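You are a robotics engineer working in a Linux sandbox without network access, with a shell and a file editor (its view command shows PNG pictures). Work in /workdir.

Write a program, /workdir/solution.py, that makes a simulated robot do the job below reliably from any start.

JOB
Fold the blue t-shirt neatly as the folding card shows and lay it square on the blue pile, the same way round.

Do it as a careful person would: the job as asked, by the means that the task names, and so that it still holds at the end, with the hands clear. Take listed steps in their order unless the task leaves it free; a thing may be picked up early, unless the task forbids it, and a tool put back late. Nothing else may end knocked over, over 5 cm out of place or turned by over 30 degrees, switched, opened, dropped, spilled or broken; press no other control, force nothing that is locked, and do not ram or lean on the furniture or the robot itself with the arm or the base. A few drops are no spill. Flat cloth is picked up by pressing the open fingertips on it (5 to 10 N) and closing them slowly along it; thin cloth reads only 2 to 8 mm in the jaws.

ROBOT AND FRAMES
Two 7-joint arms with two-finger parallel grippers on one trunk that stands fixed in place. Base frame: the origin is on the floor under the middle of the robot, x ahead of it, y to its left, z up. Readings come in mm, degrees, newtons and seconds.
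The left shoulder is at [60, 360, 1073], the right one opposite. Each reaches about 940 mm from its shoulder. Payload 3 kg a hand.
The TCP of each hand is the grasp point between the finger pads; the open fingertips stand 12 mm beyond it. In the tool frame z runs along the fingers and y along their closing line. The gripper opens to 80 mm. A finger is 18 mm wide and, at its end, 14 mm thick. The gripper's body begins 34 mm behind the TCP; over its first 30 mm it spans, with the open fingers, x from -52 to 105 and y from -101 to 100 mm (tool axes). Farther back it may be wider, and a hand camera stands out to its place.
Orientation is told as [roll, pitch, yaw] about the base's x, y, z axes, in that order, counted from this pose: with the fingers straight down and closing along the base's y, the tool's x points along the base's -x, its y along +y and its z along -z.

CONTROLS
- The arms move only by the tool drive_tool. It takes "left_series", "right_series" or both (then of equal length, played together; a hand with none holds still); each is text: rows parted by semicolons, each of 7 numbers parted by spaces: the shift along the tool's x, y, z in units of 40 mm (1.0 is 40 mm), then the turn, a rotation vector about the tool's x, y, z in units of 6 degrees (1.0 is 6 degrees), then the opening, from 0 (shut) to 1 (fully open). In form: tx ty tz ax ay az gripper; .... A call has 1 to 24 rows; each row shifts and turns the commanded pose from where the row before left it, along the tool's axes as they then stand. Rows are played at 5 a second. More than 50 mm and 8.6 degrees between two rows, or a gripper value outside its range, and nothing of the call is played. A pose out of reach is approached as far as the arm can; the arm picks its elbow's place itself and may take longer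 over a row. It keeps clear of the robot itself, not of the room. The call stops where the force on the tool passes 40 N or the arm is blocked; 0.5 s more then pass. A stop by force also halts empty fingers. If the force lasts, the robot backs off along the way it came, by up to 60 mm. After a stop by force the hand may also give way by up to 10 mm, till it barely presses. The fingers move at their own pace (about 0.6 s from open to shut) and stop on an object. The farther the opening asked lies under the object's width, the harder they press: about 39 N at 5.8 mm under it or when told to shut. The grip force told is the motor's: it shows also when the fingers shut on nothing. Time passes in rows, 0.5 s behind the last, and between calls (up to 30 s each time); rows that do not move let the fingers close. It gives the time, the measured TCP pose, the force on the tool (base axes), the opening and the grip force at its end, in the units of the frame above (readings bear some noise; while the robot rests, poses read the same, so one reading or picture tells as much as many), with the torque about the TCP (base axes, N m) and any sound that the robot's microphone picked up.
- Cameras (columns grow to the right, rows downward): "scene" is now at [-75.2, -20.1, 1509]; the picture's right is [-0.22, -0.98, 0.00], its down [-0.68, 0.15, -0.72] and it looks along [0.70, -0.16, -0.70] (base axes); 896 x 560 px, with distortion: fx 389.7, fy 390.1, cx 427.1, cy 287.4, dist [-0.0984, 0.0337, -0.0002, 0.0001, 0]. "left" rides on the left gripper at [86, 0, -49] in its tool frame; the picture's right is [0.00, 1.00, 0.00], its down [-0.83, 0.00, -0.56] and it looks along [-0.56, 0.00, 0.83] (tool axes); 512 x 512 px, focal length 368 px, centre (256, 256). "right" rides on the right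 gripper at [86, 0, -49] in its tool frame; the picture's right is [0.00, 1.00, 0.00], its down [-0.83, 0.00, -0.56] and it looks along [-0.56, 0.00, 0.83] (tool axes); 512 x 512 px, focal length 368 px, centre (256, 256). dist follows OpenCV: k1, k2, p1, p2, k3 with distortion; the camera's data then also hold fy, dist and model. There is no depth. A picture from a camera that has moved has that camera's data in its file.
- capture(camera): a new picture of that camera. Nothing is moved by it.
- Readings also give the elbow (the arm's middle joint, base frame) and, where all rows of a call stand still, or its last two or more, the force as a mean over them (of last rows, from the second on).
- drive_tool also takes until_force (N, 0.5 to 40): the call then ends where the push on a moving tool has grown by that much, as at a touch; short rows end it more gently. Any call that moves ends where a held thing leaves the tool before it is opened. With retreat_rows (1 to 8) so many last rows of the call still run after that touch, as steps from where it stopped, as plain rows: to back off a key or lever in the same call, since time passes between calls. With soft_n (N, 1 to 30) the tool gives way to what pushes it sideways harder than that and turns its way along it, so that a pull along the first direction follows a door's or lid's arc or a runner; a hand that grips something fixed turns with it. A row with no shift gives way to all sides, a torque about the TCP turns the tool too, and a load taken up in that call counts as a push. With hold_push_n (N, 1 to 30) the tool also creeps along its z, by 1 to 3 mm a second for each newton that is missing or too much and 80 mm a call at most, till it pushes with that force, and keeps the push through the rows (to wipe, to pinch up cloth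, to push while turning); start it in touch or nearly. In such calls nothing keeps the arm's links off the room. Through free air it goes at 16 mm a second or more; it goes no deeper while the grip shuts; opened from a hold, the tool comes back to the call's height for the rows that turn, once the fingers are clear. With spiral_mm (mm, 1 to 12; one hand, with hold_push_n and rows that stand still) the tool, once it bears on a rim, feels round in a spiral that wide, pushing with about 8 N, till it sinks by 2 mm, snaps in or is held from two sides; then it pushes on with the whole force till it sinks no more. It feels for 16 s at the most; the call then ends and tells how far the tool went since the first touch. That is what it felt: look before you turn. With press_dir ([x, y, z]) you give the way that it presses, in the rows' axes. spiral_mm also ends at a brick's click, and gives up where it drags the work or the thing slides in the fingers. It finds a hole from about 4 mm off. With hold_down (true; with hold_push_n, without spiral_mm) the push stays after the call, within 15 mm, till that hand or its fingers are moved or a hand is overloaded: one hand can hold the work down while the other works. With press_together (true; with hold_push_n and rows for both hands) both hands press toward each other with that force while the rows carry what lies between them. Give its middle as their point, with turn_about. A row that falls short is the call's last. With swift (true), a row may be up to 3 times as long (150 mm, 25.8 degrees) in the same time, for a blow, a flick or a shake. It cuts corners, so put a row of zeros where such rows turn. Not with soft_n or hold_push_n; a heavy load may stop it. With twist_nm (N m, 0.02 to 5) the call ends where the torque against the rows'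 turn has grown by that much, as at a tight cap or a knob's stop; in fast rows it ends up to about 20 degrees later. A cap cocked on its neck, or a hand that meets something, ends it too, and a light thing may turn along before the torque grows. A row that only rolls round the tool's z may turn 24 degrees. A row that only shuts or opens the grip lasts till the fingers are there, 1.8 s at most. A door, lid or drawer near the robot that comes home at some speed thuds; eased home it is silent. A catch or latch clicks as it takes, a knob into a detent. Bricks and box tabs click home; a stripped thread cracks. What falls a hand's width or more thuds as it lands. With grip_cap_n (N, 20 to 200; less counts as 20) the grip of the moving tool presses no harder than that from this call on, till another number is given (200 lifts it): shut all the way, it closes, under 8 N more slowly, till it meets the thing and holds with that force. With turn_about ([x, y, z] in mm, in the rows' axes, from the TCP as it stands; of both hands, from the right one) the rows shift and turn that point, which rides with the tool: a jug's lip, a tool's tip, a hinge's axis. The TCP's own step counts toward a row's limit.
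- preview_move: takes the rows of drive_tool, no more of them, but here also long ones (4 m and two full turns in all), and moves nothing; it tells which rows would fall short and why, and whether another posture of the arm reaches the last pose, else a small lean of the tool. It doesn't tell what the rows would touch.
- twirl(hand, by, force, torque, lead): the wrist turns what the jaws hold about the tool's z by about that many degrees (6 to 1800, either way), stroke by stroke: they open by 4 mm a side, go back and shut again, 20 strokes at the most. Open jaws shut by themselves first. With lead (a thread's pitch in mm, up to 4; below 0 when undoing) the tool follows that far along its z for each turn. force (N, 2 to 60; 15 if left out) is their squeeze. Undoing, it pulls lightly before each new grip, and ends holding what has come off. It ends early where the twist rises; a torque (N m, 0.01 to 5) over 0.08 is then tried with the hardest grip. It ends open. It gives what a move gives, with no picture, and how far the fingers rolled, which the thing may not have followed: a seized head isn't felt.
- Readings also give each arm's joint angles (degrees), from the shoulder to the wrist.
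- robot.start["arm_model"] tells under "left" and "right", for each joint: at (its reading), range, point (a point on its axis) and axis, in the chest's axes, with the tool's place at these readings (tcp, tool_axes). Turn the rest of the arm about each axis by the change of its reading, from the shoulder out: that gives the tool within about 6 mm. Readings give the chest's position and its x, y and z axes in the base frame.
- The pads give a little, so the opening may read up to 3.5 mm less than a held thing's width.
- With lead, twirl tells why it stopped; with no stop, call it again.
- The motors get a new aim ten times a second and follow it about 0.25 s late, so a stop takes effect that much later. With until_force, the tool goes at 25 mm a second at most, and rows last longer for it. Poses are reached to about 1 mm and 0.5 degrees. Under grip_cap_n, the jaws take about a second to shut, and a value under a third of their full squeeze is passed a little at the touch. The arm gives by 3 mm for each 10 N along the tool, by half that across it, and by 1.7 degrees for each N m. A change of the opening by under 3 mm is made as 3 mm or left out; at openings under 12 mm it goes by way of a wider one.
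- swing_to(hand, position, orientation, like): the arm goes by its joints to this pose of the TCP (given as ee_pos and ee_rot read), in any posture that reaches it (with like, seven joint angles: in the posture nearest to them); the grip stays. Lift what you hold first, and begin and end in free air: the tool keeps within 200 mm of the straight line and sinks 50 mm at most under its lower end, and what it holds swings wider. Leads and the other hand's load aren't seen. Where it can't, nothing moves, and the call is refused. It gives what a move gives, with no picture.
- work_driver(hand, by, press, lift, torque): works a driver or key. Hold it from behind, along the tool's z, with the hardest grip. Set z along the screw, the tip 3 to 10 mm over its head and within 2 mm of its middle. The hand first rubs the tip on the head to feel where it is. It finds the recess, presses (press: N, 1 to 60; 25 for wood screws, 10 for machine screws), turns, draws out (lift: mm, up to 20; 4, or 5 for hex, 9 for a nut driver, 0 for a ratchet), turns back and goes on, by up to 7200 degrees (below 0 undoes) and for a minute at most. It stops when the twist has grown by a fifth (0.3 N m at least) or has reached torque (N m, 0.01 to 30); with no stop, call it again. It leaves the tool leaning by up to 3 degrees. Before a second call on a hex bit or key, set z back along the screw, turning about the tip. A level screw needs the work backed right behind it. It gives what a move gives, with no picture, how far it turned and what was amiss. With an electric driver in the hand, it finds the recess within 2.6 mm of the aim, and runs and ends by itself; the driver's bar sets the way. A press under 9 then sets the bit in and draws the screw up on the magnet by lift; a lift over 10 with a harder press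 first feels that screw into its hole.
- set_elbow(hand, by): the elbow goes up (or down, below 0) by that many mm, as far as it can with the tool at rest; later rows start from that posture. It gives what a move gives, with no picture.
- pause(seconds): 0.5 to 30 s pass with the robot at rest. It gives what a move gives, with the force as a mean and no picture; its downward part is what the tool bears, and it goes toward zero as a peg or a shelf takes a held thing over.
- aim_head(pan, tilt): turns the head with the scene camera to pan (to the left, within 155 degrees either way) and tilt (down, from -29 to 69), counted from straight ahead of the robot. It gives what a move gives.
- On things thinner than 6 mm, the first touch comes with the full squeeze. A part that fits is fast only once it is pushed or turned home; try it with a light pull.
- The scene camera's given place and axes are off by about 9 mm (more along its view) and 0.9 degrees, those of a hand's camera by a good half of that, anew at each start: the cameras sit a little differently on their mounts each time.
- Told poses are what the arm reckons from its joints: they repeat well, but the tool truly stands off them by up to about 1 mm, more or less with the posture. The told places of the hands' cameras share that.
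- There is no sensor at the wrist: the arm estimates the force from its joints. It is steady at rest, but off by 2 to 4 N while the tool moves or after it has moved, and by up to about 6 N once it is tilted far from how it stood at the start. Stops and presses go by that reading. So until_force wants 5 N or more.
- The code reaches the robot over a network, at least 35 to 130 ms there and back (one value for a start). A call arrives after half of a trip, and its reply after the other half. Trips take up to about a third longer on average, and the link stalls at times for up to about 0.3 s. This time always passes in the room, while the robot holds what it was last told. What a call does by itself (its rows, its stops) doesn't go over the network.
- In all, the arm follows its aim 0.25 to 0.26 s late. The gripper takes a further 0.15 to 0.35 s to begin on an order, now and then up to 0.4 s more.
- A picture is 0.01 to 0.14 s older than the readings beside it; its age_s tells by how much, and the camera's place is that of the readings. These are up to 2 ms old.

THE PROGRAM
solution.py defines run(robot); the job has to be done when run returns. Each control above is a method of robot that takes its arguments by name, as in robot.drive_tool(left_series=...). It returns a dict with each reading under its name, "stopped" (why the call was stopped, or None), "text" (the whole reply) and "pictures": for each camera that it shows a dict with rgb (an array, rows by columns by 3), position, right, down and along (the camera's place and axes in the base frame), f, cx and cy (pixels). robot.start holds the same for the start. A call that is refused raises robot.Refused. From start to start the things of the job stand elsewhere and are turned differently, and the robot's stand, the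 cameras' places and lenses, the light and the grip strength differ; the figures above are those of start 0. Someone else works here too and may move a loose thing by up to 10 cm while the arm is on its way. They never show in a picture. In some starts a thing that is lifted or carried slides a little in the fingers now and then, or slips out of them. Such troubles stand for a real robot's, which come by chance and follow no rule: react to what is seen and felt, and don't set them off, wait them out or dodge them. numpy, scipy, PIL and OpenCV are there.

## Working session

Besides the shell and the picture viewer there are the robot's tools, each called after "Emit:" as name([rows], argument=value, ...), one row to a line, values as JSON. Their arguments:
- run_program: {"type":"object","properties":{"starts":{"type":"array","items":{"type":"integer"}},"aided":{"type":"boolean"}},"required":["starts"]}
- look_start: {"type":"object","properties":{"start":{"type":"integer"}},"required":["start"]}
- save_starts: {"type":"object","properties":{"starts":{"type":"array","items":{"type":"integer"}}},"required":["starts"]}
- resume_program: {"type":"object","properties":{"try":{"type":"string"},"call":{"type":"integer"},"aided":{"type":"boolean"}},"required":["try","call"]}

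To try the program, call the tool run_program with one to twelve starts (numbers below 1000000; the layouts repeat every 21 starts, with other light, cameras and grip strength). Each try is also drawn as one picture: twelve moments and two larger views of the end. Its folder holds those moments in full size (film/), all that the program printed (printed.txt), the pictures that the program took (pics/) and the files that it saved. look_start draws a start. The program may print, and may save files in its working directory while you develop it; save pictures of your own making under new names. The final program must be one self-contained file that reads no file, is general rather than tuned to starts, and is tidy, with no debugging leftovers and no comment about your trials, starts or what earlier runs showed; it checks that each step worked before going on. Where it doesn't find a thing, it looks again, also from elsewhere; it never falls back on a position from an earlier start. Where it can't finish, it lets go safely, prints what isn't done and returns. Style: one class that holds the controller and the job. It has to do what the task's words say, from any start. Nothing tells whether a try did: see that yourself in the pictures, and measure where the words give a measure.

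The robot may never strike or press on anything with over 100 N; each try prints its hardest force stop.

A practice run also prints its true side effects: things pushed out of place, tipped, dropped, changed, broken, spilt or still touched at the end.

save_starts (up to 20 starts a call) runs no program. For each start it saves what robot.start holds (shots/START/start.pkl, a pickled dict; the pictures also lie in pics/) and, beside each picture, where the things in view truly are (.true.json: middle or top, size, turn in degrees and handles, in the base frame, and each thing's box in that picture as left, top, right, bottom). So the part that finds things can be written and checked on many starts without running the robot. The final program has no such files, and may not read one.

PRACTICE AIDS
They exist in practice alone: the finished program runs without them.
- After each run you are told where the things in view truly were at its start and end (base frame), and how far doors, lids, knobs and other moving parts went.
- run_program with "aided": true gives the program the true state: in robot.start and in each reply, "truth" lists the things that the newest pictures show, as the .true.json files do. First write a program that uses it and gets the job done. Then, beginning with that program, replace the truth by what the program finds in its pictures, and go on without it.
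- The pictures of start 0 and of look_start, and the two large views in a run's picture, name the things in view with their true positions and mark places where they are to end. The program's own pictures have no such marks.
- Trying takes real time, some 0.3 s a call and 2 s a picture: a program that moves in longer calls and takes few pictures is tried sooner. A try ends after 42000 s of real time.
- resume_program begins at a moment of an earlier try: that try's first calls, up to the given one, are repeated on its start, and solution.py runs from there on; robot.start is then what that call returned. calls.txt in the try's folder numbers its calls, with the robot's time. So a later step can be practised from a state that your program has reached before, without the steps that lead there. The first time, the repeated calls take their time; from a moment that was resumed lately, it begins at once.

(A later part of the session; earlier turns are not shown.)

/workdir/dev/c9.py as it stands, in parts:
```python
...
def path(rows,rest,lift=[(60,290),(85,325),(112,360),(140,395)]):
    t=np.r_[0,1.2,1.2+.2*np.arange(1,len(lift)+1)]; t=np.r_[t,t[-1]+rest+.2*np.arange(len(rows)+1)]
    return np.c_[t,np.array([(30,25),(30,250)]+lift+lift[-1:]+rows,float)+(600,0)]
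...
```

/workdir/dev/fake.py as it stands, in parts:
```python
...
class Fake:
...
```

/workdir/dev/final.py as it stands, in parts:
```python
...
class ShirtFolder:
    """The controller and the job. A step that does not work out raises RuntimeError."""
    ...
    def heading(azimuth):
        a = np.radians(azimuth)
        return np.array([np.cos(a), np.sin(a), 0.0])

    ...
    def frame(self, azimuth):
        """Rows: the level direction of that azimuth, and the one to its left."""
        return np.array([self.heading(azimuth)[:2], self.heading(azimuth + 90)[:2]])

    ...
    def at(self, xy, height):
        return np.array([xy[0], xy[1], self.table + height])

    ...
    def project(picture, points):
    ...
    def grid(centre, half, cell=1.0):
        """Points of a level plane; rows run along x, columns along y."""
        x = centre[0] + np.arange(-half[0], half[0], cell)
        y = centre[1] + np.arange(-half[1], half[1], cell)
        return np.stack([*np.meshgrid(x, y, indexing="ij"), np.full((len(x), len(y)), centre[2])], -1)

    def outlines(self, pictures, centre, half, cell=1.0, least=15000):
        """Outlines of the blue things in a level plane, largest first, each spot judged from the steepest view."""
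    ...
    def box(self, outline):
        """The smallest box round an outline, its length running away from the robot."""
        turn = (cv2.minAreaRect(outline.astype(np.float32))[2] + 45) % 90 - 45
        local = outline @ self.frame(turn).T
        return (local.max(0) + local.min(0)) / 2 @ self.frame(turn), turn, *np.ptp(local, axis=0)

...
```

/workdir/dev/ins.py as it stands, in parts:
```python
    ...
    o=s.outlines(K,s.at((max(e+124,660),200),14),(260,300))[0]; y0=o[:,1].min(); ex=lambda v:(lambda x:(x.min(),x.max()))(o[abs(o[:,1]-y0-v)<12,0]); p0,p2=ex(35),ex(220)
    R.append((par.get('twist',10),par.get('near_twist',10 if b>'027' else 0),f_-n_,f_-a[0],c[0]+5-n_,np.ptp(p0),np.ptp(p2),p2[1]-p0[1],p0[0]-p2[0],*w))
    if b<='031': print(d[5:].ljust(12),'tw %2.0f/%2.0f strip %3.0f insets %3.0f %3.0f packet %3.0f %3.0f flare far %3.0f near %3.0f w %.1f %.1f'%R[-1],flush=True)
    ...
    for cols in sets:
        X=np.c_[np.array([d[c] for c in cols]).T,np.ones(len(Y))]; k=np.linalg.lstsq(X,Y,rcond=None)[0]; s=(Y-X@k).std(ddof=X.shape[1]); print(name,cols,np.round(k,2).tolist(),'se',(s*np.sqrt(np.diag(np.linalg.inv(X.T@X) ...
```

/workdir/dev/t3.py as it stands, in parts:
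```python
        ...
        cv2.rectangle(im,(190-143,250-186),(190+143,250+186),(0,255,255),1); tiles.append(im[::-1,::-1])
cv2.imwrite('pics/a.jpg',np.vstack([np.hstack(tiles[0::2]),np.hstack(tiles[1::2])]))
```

View /workdir/pics/packets.jpg

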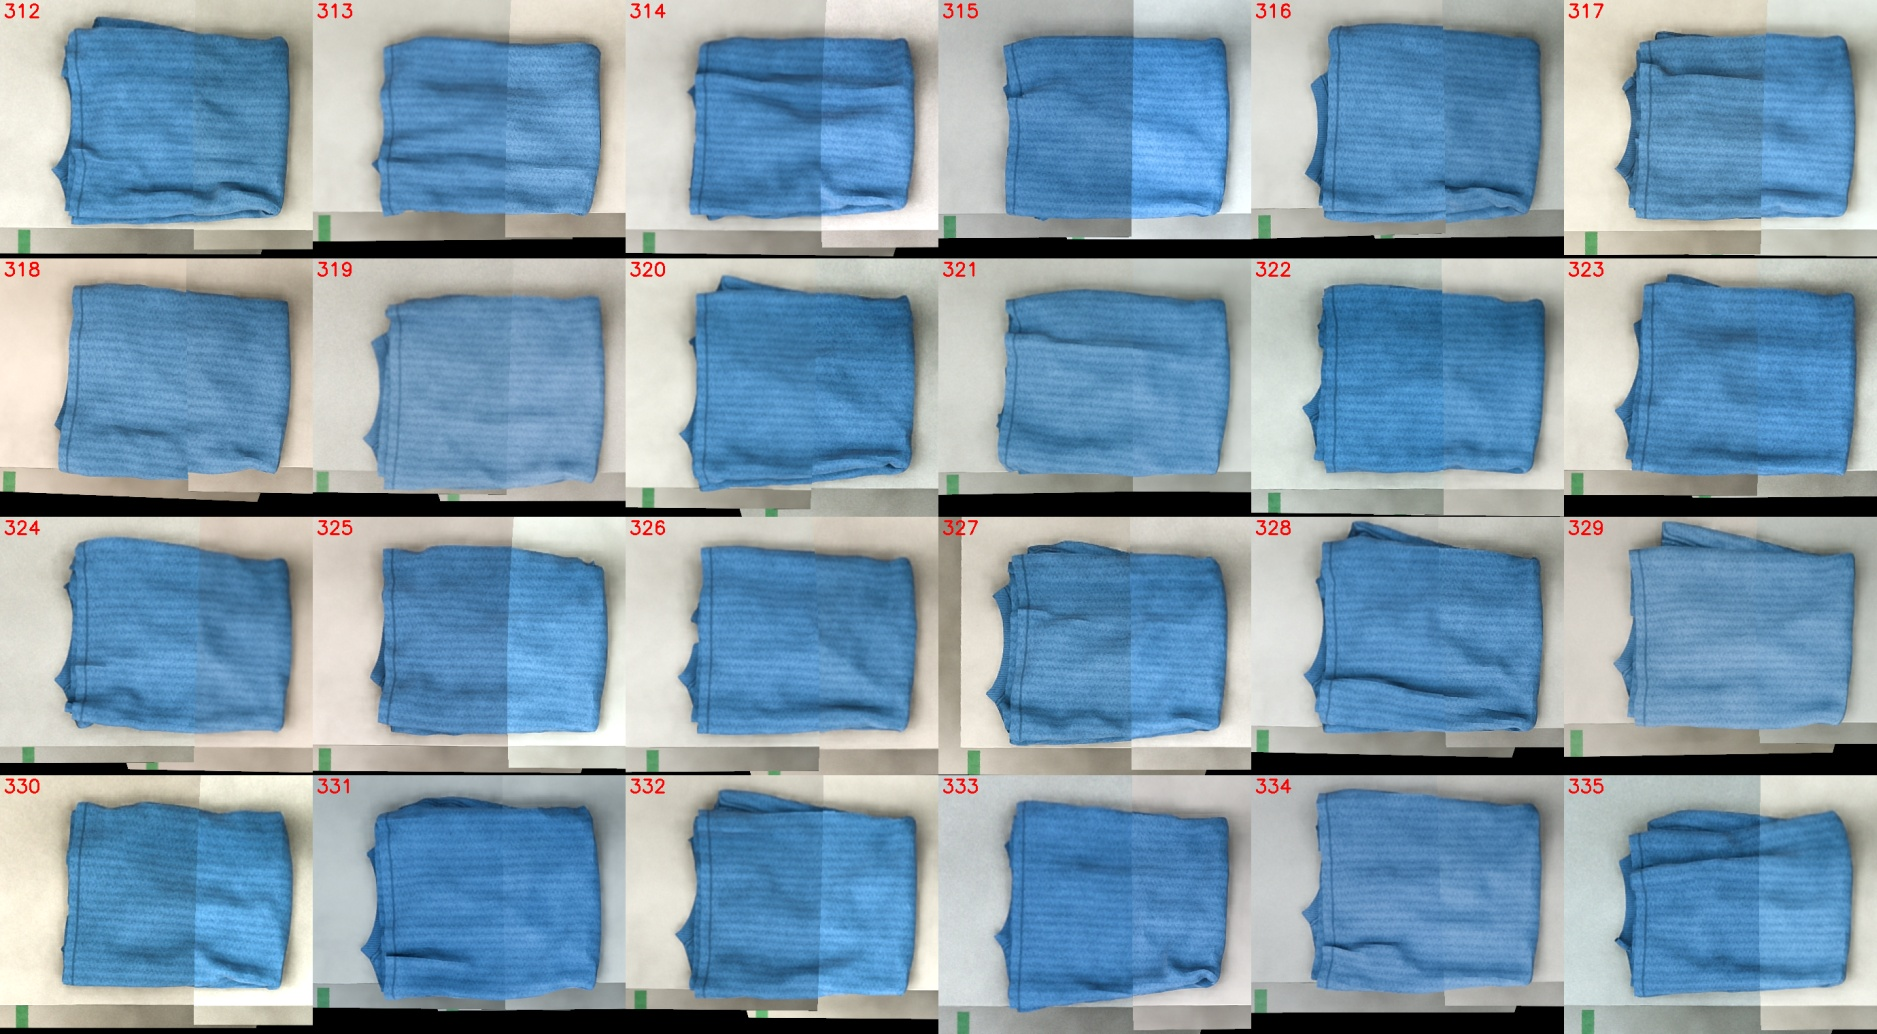

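View /workdir/pics/ends.jpg

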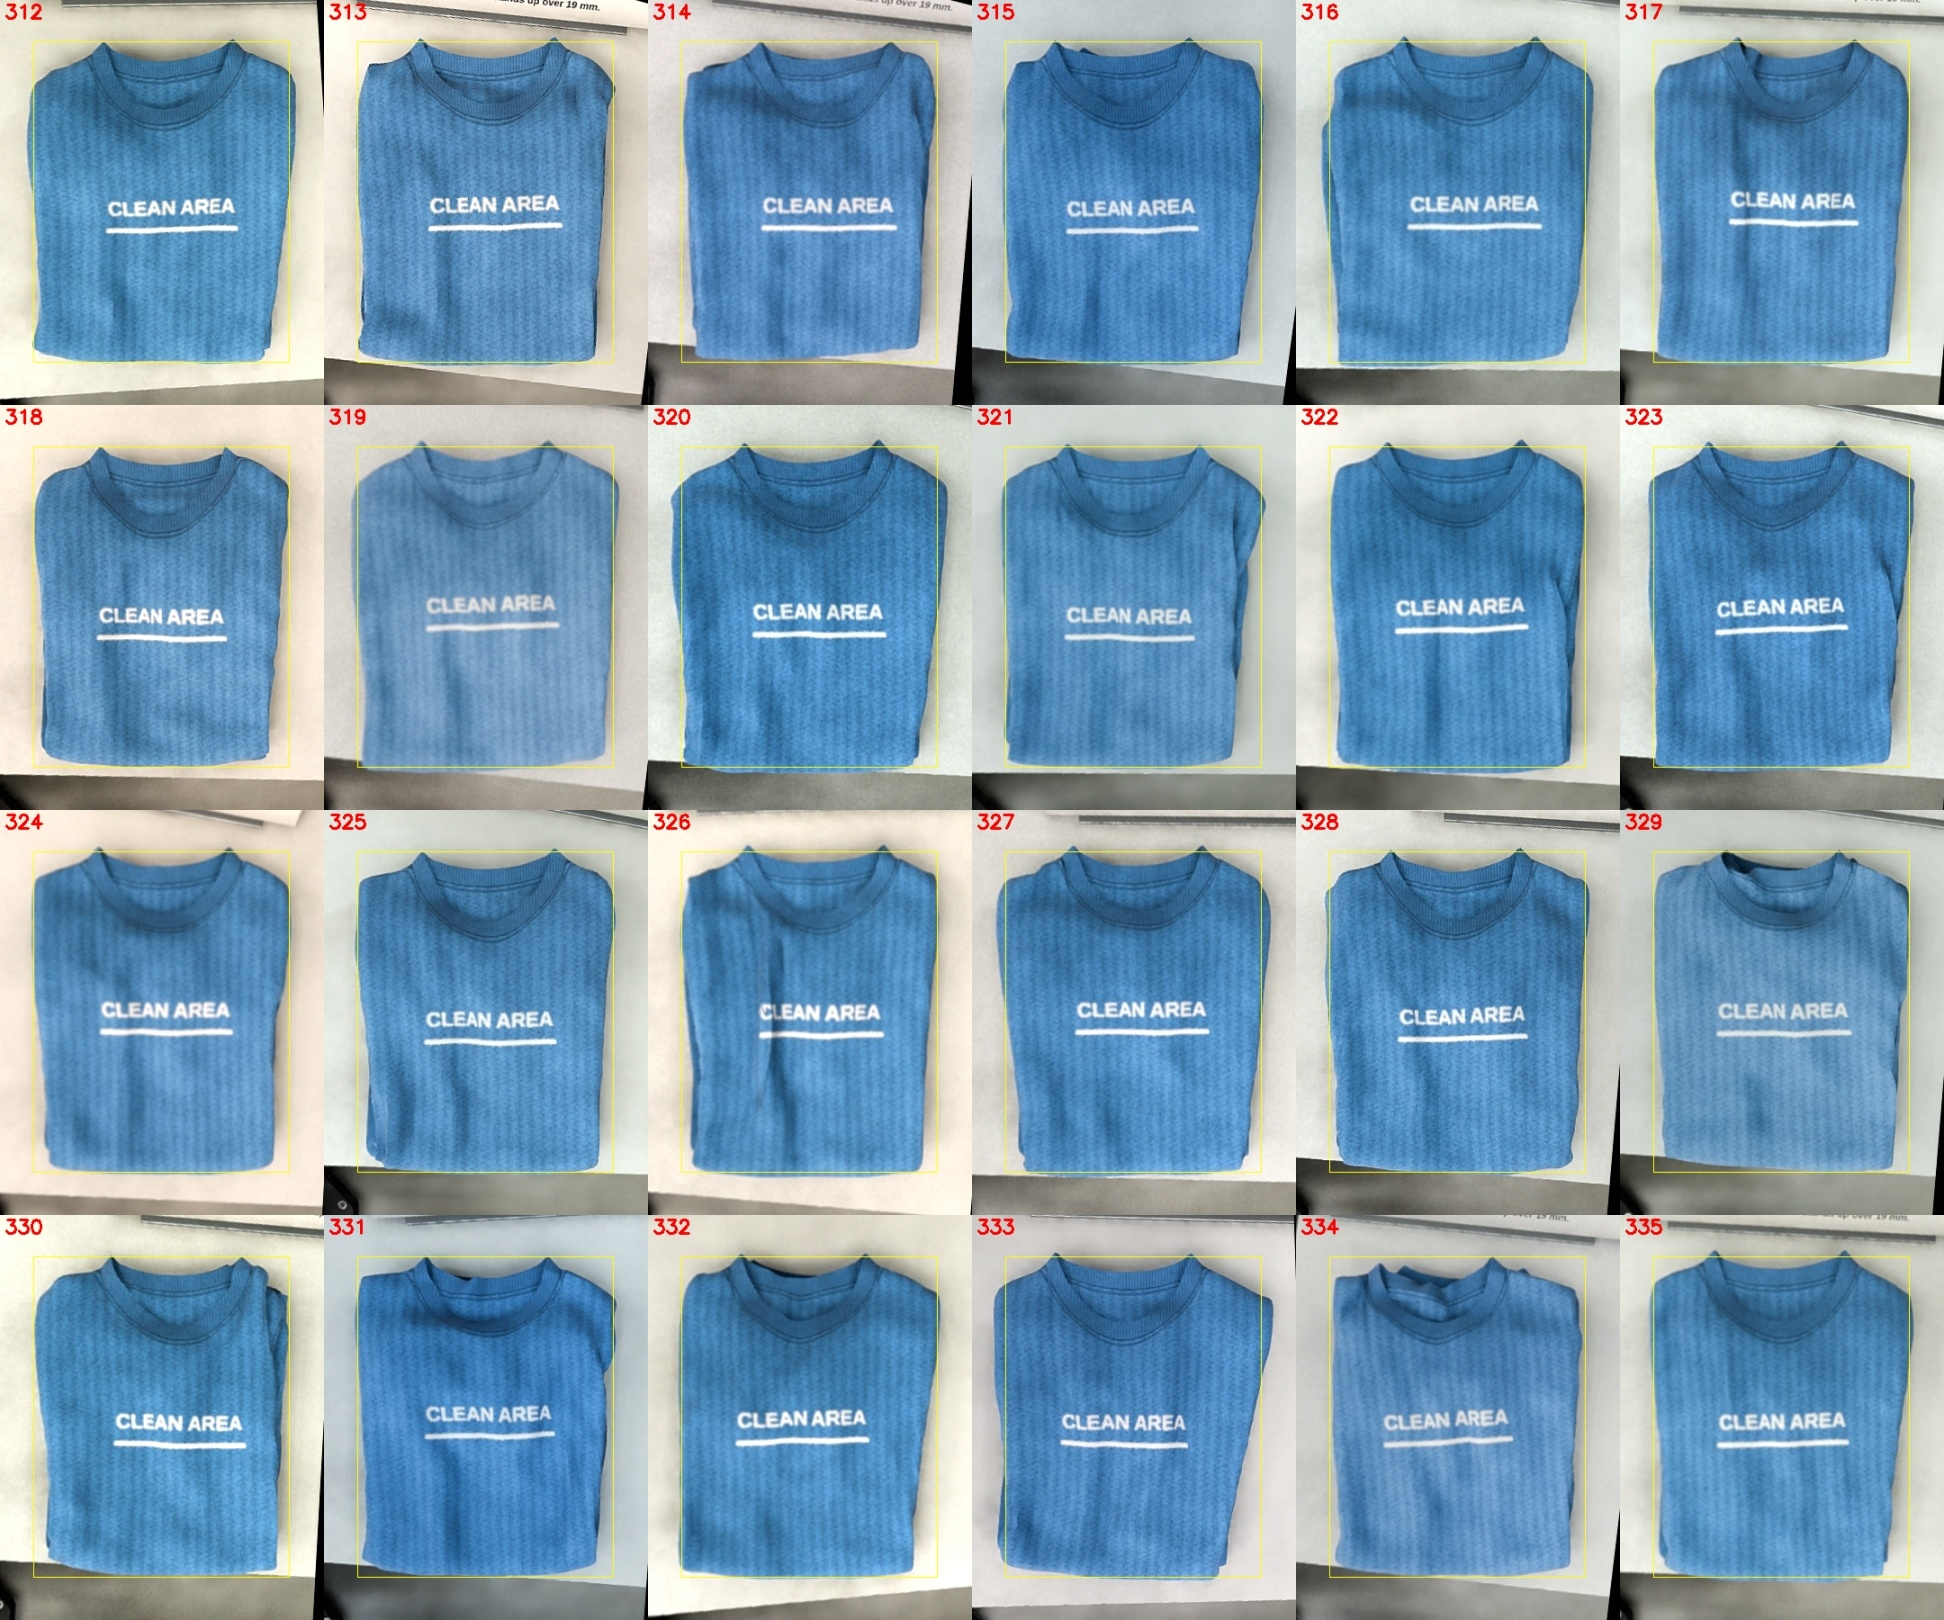

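```bash
cd /workdir
time python dev/ins.py 027 030 031 032 034 036 037 041 2>&1 | tail -48; cat dev/reg.py | head -60
```

```text
027_start0   tw  0/ 0 strip 264 insets  31  37 packet 279 344 flare far  46 near  19 w 6.5 6.1
027_start1   tw  0/ 0 strip 274 insets  46  52 packet 282 353 flare far  42 near  29 w 5.0 6.8
027_start2   tw  0/ 0 strip 276 insets  32  36 packet 279 336 flare far  30 near  27 w 7.5 6.6
027_start3   tw  0/ 0 strip 252 insets  56  64 packet 264 290 flare far  20 near   6 w 7.9 7.0
027_start4   tw 12/ 0 strip 275 insets  28  38 packet 285 313 flare far  10 near  18 w 7.7 6.7
runs/027_start5 -- IndexError('list index out of range')
runs/027_start6 -- IndexError('list index out of range')
runs/027_start7 -- IndexError('list index out of range')
runs/027_start8 -- IndexError('list index out of range')
027_start9   tw 12/ 0 strip 273 insets  30  37 packet 282 323 flare far   7 near  34 w 7.0 7.7
027_start10  tw 12/ 0 strip 265 insets  45  52 packet 273 281 flare far   5 near   3 w 6.8 5.4
027_start11  tw 12/ 0 strip 277 insets  59  68 packet 278 304 flare far   5 near  21 w 6.5 7.2
030_start12  tw  8/ 6 strip 263 insets  41  41 packet 266 306 flare far  27 near  13 w 7.8 6.2
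030_start13  tw  8/ 6 strip 271 insets  52  50 packet 274 312 flare far  28 near  10 w 7.7 6.9
030_start14  tw 14/ 6 strip 259 insets  43  41 packet 270 288 flare far  13 near   5 w 8.2 7.8
030_start15  tw 14/ 6 strip 280 insets  52  54 packet 286 302 flare far  18 near  -2 w 7.2 7.2
030_start16  tw 20/ 6 strip 263 insets  43  41 packet 273 312 flare far  16 near  23 w 8.3 7.8
030_start17  tw 20/ 6 strip 249 insets  51  51 packet 257 291 flare far  33 near   1 w 7.8 5.9
030_start18  tw  8/14 strip 263 insets  41  42 packet 273 278 flare far   2 near   3 w 8.4 6.2
030_start19  tw  8/14 strip 264 insets  52  50 packet 273 297 flare far  18 near   6 w 7.2 7.0
030_start20  tw 14/14 strip 275 insets  40  42 packet 281 296 flare far   7 near   8 w 6.2 7.4
030_start21  tw 14/14 strip 265 insets  52  50 packet 273 281 flare far   1 near   7 w 8.2 7.0
030_start22  tw 20/14 strip 260 insets  43  40 packet 266 301 flare far  33 near   2 w 7.8 7.3
030_start23  tw 20/14 strip 273 insets  52  52 packet 281 269 flare far  -8 near  -4 w 6.3 7.7
031_start24  tw 10/10 strip 274 insets  41  37 packet 279 317 flare far  25 near  13 w 8.2 7.6
031_start25  tw 10/10 strip 267 insets  39  37 packet 272 315 flare far  41 near   2 w 7.3 6.3
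031_start26  tw 10/10 strip 267 insets  42  41 packet 276 306 flare far  15 near  15 w 7.0 7.4
031_start27  tw 10/10 strip 270 insets  47  41 packet 272 315 flare far  29 near  14 w 6.9 6.9
031_start28  tw 10/10 strip 272 insets  47  48 packet 271 307 flare far  38 near  -2 w 7.4 7.4
031_start29  tw 10/10 strip 265 insets  49  46 packet 262 312 flare far  36 near  14 w 8.4 7.4
031_start30  tw 10/10 strip 273 insets  37  38 packet 279 310 flare far  28 near   3 w 7.2 7.9
031_start31  tw 10/10 strip 263 insets  38  37 packet 262 296 flare far  28 near   6 w 7.5 6.1
031_start32  tw 10/10 strip 266 insets  42  43 packet 272 312 flare far  24 near  16 w 7.6 7.6
031_start33  tw 10/10 strip 266 insets  43  42 packet 264 294 flare far  28 near   2 w 6.8 6.6
031_start34  tw 10/10 strip 252 insets  47  45 packet 256 309 flare far  40 near  13 w 7.4 7.4
031_start35  tw 10/10 strip 260 insets  47  46 packet 270 286 flare far  19 near  -3 w 7.6 6.7
runs/032_start37 -- IndexError('list index out of range')
runs/037_start106 -- IndexError('list index out of range')
fl ['t', 'in'] [-2.21, -0.9, 98.75] se [0.39 0.23] res 10.9 90
fl ['t', 'in', 's'] [-2.44, -0.93, -0.3, 179.92] se [0.4  0.22 0.14] res 10.7 90
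fl ['tf', 'tn', 'inf', 'inn', 's'] [-1.23, -1.21, -0.46, -0.47, -0.29, 179.61] se [0.39 0.44 0.2  0.29 0.15] res 10.9 90
ff ['tf', 'inf'] [-0.93, -0.31, 45.91] se [0.33 0.15] res 10.4 90
fn ['tn', 'inn'] [-1.35, -0.38, 37.67] se [0.23 0.16] res 7.4 90
"""packet widths against final widths in dev runs"""
import sys; sys.path.insert(0,'/workdir/dev')
import numpy as np, os, cv2, glob, pickle, re
import fake, final as S
fake.S=S
def load(f):
    p=pickle.load(open(f[:-4]+'.cam','rb')); p['rgb']=cv2.imread(f)[...,::-1].copy(); p['free']=np.unpackbits(p['free']).reshape(p['rgb'].shape[:2]); return p
s=S.ShirtFolder(fake.Fake()); s.table=740.; out={}
for b in sys.argv[1:]:
  for d in sorted(glob.glob('runs/%s_start*'%b),key=lambda d:int(d.split('start')[1])):
   try:
    L=open(d+'/log.txt').read(); par=eval(L.split('\n')[0]); g=lambda n:[load(f) for f in sorted(glob.glob(d+'/v/*_%s_*.jpg'%n))[:2]]
    e=pickle.load(open(sorted(glob.glob(d+'/state*.pkl'))[-1],'rb'))['edge']
    ext=lambda o,y:np.ptp(o[abs(o[:,1]-y)<12,0])
    o=s.outlines(g('foldhem'),s.at((e+170,0),10),(200,400))[0]; sx=[ext(o,o[:,1].min()+v) for v in (70,140,250,368,500,640)]
    o=s.outlines(g('layonpile'),s.at((max(e+124,660),200),14),(200,260))[0]; px=[ext(o,o[:,1].min()+v) for v in (290,220,120,35)]
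    P=g('checkstack')[::-1]; c=np.array([*(P[0]['position']+(15,20,0))[:2],780.]); c[2]=np.median(s.triangulate(P,s.track(P,c))[0][:,2])
    l=[l for l in L.split('\n') if ('== final' in l or '== return_pile' in l or '== finish' in l) and 'box' in l][-1]
    B=np.array(eval(re.search(r'box(\S+)',l).group(1))); B=B[np.argsort(-B[:,0])]; W=np.linalg.norm((B[0]-B[1])[:2])
    fs=sorted(glob.glob(d+'/v/*_right.jpg')); fs=[f for f in fs if re.search('returnpile|finish|findpile',f)][-2:]
    P=[load(f) for f in fs][::-1]; c=np.array([*(P[0]['position']+(15,20,0))[:2],780.]); c[2]=np.median(s.triangulate(P,s.track(P,c))[0][:,2])
    o=s.outlines(P[:1],c,(270,220),least=50000)[0]; mid,turn=s.box(o)[:2]; xs=np.arange(-155,125,5)
    def sides(turn):
        q=(o-mid)@s.frame(turn).T; return [np.array([(sg*q[abs(q[:,0]-x)<3,1]).max() for x in xs]) for sg in (1,-1)]
    le,ri=sides(turn); turn+=np.degrees(np.arctan(s.line(np.c_[(le-ri)/2,xs])[1])); le,ri=sides(turn); w=le+ri
    fw=[w[abs(xs-x)<13].max() for x in (110,40,-60,-145)]
    out[d[5:]]=r=np.r_[par.get('twist',10),sx,px,fw,le.max()-np.median(le),ri.max()-np.median(ri),W]
    print(d[5:].ljust(13),'tw %4.1f strip %3.0f %3.0f %3.0f |%3.0f| %3.0f %3.0f  packet %3.0f %3.0f %3.0f %3.0f  final %3.0f %3.0f %3.0f %3.0f jut %2.0f %2.0f  true %3.0f'%tuple(r),flush=True)
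   except Exception as x: print(d,'--',repr(x)[:60])
pickle.dump(out,open('/tmp/reg.pkl','wb'))
real	0m15.115s
user	0m13.199s
sys	0m2.492s
```

```bash
cd /workdir; cat > dev/ins2.py <<'E'
"""final flare against the true insets of the second hang"""
import sys; sys.path.insert(0,'/workdir/dev')
import numpy as np, os, cv2, glob, pickle, re
import fake, final as S
fake.S=S
def load(f):
    p=pickle.load(open(f[:-4]+'.cam','rb')); p['rgb']=cv2.imread(f)[...,::-1].copy(); p['free']=np.unpackbits(p['free']).reshape(p['rgb'].shape[:2]); return p
s=S.ShirtFolder(fake.Fake()); s.table=740.; R=[]; IM=[]
for b in sys.argv[1:]:
  for d in sorted(glob.glob('runs/%s_start*'%b),key=lambda d:int(d.split('start')[1])):
   try:
    L=open(d+'/log.txt').read().split('\n'); par=eval(L[0]); g=lambda n:[load(f) for f in sorted(glob.glob(d+'/v/*_%s_*.jpg'%n))[:2]]
    K=g('layonpile'); e=K[0]['position'][0]-30
    i=[k for k,l in enumerate(L) if ' pinched ' in l][-1]; l=L[i]; a,c=(eval(re.search(k+r'(\[\S+)',l).group(1)) for k in (' L',' R'))
    o=s.outlines(K,s.at((max(e+124,660),200),14),(260,300))[0]; y0=o[:,1].min(); ex=lambda v:(lambda x:(x.min(),x.max()))(o[abs(o[:,1]-y0-v)<12,0]); p0,p2=ex(40),ex(220)
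    fs=[f for f in sorted(glob.glob(d+'/v/*_right.jpg')) if re.search('returnpile|finish|findpile',f)]; p=load(fs[-1])
    cc=np.array([*(p['position']+(15,20,0))[:2],790.]); o=s.outlines([p],cc,(270,220),least=50000)[0]; mid,turn,l_,w_=s.box(o); xs=np.arange(-150,125,5)
    def sides(turn):
        q=(o-mid)@s.frame(turn).T; return [np.array([(sg*q[abs(q[:,0]-x)<3,1]).max() for x in xs]) for sg in (1,-1)]
    le,ri=sides(turn); w=le+ri
    R.append((par.get('twist',10),par.get('near_twist',10),np.ptp(p0),np.ptp(p2),p0[1]-a[0],c[0]+5-p0[0],w[:6].mean(),w_))
    A=np.array([s.heading(turn),s.heading(turn+90),S.UP]); flat=s.grid((0,0,0),(205,170))@A+(*mid,795)
    im=cv2.remap(np.ascontiguousarray(p['rgb'][...,::-1]),s.project(p,flat),None,1); im=np.ascontiguousarray(cv2.convertScaleAbs(im,alpha=190/np.percentile(im[100:350,80:280,0],60))[::-1,::-1])
    cv2.putText(im,'%s t%d/%d i%d/%d'%(d.split('start')[1],*R[-1][:2],*R[-1][4:6]),(5,400),0,.9,(0,0,255),2); IM.append((R[-1][5],im))
    print(d[5:].ljust(12),'tw %2.0f/%2.0f packet %3.0f %3.0f insets %3.0f %3.0f final %3.0f %3.0f'%R[-1],flush=True)
   except Exception as x: print(d,'--',repr(x)[:60])
R=np.array(R); R=R[(R[:,7]<345)&(R[:,6]>235)]; d=dict(zip('tf tn p0 p2 inf inn f0 f'.split(),R.T)); d['in']=(d['inf']+d['inn'])/2; d['t']=(d['tf']+d['tn'])/2
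for name,sets in (('f',(['t','in','p0'],['t','in','p0','p2'],['tf','tn','inf','inn','p0','p2'])),):
    Y=d[name]
    for cols in sets:
        X=np.c_[np.array([d[c] for c in cols]).T,np.ones(len(Y))]; k=np.linalg.lstsq(X,Y,rcond=None)[0]; s=(Y-X@k).std(ddof=X.shape[1]); print(name,cols,np.round(k,2).tolist(),'se',(s*np.sqrt(np.diag(np.linalg.inv(X.T@X))))[:-1].round(2),'res %.1f'%s,len(Y))
IM=[im for _,im in sorted(IM,key=lambda t:-t[0])[:18]]
cv2.imwrite('pics/a.jpg',cv2.resize(np.vstack([np.hstack(IM[i:i+6]) for i in range(0,18,6)]),None,fx=.8,fy=.8,interpolation=cv2.INTER_AREA))
E
python dev/ins2.py 030 031 032 034 036 037 041 2>&1 | tail -90
```

```text
030_start12  tw  8/ 6 packet 265 306 insets  45  42 final 271 299
030_start13  tw  8/ 6 packet 274 312 insets  54  49 final 270 299
030_start14  tw 14/ 6 packet 270 288 insets  48  40 final 268 313
030_start15  tw 14/ 6 packet 287 302 insets  55  51 final 272 308
030_start16  tw 20/ 6 packet 271 312 insets  49  39 final 268 306
030_start17  tw 20/ 6 packet 256 291 insets  52  49 final 255 281
030_start18  tw  8/14 packet 271 278 insets  47  44 final 268 302
030_start19  tw  8/14 packet 273 297 insets  59  51 final 268 294
030_start20  tw 14/14 packet 279 296 insets  44  43 final 271 307
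030_start21  tw 14/14 packet 272 281 insets  60  50 final 264 289
030_start22  tw 20/14 packet 264 301 insets  44  40 final 262 296
030_start23  tw 20/14 packet 280 269 insets  58  53 final 265 295
031_start24  tw 10/10 packet 281 317 insets  45  43 final 281 319
031_start25  tw 10/10 packet 272 315 insets  51  46 final 279 314
031_start26  tw 10/10 packet 275 306 insets  46  44 final 269 306
031_start27  tw 10/10 packet 272 315 insets  47  45 final 270 322
031_start28  tw 10/10 packet 271 307 insets  44  45 final 274 294
031_start29  tw 10/10 packet 263 312 insets  47  48 final 276 298
031_start30  tw 10/10 packet 279 310 insets  47  47 final 278 306
031_start31  tw 10/10 packet 262 296 insets  45  46 final 267 308
031_start32  tw 10/10 packet 271 312 insets  46  44 final 269 304
031_start33  tw 10/10 packet 265 294 insets  45  48 final 263 307
031_start34  tw 10/10 packet 255 309 insets  46  41 final 257 266
031_start35  tw 10/10 packet 269 286 insets  52  44 final 263 299
032_start36  tw 10/10 packet 270 313 insets  46  46 final 273 317
runs/032_start37 -- IndexError('list index out of range')
032_start38  tw 10/10 packet 274 310 insets  44  44 final 272 313
032_start39  tw 10/10 packet 274 305 insets  44  46 final 268 300
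032_start40  tw 10/10 packet 267 302 insets  47  46 final 261 302
032_start41  tw 10/10 packet 265 299 insets  46  45 final 268 304
032_start42  tw 10/10 packet 270 318 insets  45  45 final 271 322
032_start43  tw 10/10 packet 274 308 insets  46  46 final 269 311
032_start44  tw 10/10 packet 274 303 insets  45  46 final 267 305
032_start45  tw 10/10 packet 269 311 insets  45  43 final 268 301
032_start46  tw 10/10 packet 274 307 insets  45  44 final 269 315
032_start47  tw 10/10 packet 269 304 insets  44  45 final 267 311
034_start60  tw 10/10 packet 260 282 insets  43  44 final 266 294
034_start61  tw 10/10 packet 278 313 insets  45  46 final 275 325
034_start62  tw 10/10 packet 272 293 insets  48  45 final 273 303
034_start63  tw 10/10 packet 256 281 insets  46  44 final 260 302
034_start64  tw 10/10 packet 267 310 insets  44  46 final 285 304
runs/034_start65 -- IndexError('list index out of range')
034_start66  tw 10/10 packet 260 313 insets  45  46 final 265 307
034_start67  tw 10/10 packet 254 297 insets  46  45 final 260 296
034_start68  tw 10/10 packet 248 290 insets  47  48 final 263 297
034_start69  tw 10/10 packet 264 299 insets  45  47 final 268 303
034_start70  tw 10/10 packet 269 291 insets  46  46 final 267 302
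034_start71  tw 10/10 packet 268 294 insets  45  46 final 268 302
036_start72  tw 10/10 packet 275 312 insets  46  46 final 264 305
036_start73  tw 10/10 packet 263 279 insets  52  46 final 259 297
036_start74  tw 10/10 packet 265 292 insets  62  47 final 262 298
036_start75  tw 15/15 packet 268 278 insets  45  50 final 261 284
036_start76  tw 15/15 packet 263 293 insets  52  44 final 259 298
036_start77  tw 15/15 packet 252 272 insets  51  45 final 259 288
036_start78  tw 10/10 packet 252 287 insets  45  45 final 258 297
036_start79  tw 10/10 packet 269 293 insets  53  45 final 262 300
036_start80  tw 10/10 packet 274 292 insets  61  44 final 275 299
036_start81  tw 15/15 packet 259 280 insets  42  46 final 268 300
036_start82  tw 15/15 packet 255 270 insets  50  51 final 258 284
036_start83  tw 15/15 packet 256 285 insets  57  46 final 257 291
037_start96  tw 10/10 packet 276 316 insets  59  46 final 279 303
037_start97  tw 10/10 packet 268 287 insets  62  44 final 263 301
037_start98  tw 10/10 packet 263 283 insets  58  44 final 259 303
037_start99  tw 10/10 packet 262 296 insets  61  45 final 267 299
037_start100 tw 10/10 packet 254 292 insets  54  45 final 269 318
037_start101 tw 10/10 packet 257 288 insets  57  45 final 268 300
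037_start102 tw 10/10 packet 250 297 insets  50  45 final 261 299
037_start103 tw 10/10 packet 259 282 insets  58  46 final 263 301
037_start104 tw 10/10 packet 278 323 insets  64  45 final 276 312
037_start105 tw 10/10 packet 259 299 insets  59  45 final 264 304
runs/037_start106 -- IndexError('list index out of range')
037_start107 tw 10/10 packet 276 289 insets  59  45 final 273 304
041_start108 tw 12/12 packet 255 269 insets  54  47 final 257 283
041_start109 tw 10/10 packet 257 301 insets  56  44 final 268 303
041_start110 tw 12/12 packet 269 280 insets  57  46 final 266 282
041_start111 tw 12/12 packet 278 278 insets  57  49 final 276 292
041_start112 tw 10/10 packet 258 285 insets  57  47 final 259 300
041_start113 tw 12/12 packet 263 291 insets  58  46 final 263 302
041_start114 tw 12/12 packet 260 260 insets  59  48 final 268 276
041_start115 tw 10/10 packet 263 287 insets  61  49 final 265 291
041_start116 tw 12/12 packet 265 293 insets  59  45 final 269 287
041_start117 tw 12/12 packet 272 287 insets  60  47 final 262 293
041_start118 tw 10/10 packet 255 286 insets  55  46 final 258 292
041_start119 tw 12/12 packet 263 286 insets  59  45 final 260 278
f ['t', 'in', 'p0'] [-1.73, -0.89, 0.51, 226.09] se [0.5  0.26 0.11] res 8.3 81
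f ['t', 'in', 'p0', 'p2'] [-1.06, -0.58, 0.36, 0.24, 172.76] se [0.54 0.28 0.12 0.09] res 8.0 81
f ['tf', 'tn', 'inf', 'inn', 'p0', 'p2'] [-0.63, -0.35, -0.26, -0.43, 0.37, 0.24, 174.4] se [0.37 0.51 0.16 0.43 0.13 0.09] res 8.1 81
```

View /workdir/pics/a.jpg

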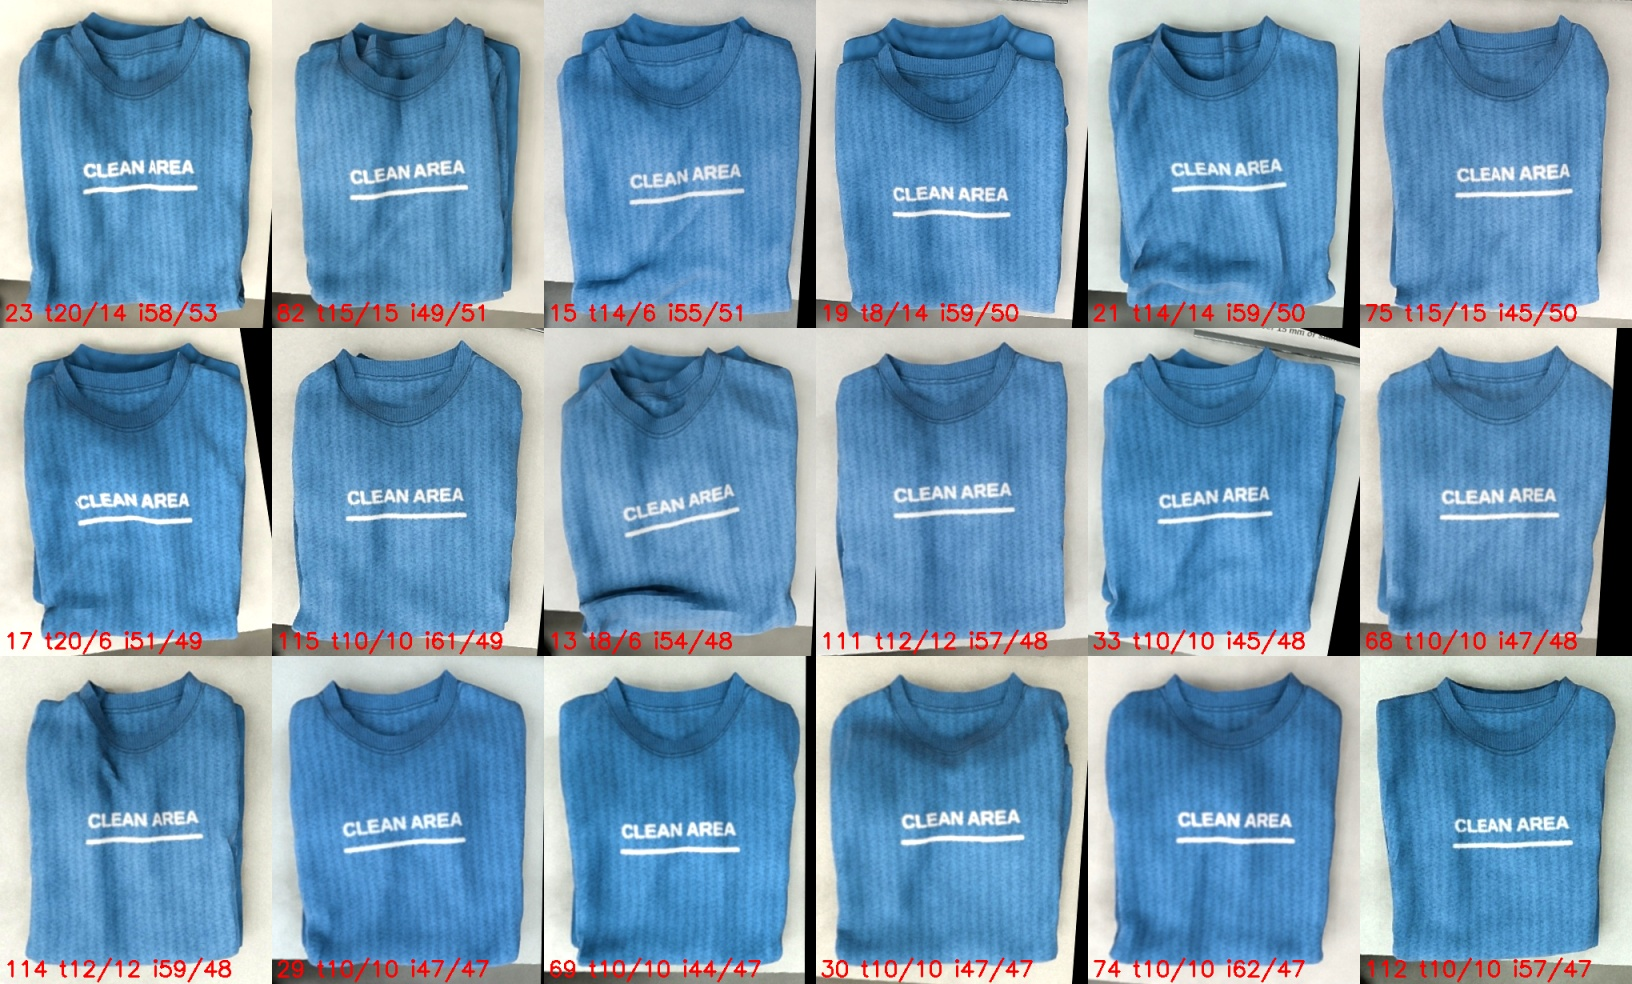

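```bash
cd /workdir; sed -e "s/IM.append((R\[-1\]\[5\],im))/IM.append((R[-1][2] if R[-1][0]+R[-1][1]>21 else -1,im))/" -e "s/'%s t%d\/%d i%d\/%d'%(d.split('start')\[1\],\*R\[-1\]\[:2\],\*R\[-1\]\[4:6\]),(5,400),0,.9/'%s t%d\/%d i%d\/%d p%d f%d'%(d.split('start')[1],*R[-1][:2],*R[-1][4:6],R[-1][2],R[-1][7]),(5,400),0,.62/" -e "s/\[:18\]/[:24]/; s/range(0,18,6)/range(0,24,6)/; s/fx=.8,fy=.8/fx=.9,fy=.9/" dev/ins2.py > dev/ins3.py; python dev/ins3.py 030 036 041 | tail -3
```

```text
f ['t', 'in', 'p0'] [-1.07, -1.16, 0.48, 239.24] se [0.45 0.29 0.13] res 6.6 36
f ['t', 'in', 'p0', 'p2'] [-0.65, -0.92, 0.38, 0.2, 191.12] se [0.5  0.31 0.14 0.11] res 6.3 36
f ['tf', 'tn', 'inf', 'inn', 'p0', 'p2'] [-0.36, -0.21, -0.37, -0.7, 0.39, 0.19, 194.24] se [0.34 0.45 0.22 0.44 0.14 0.12] res 6.5 36
```

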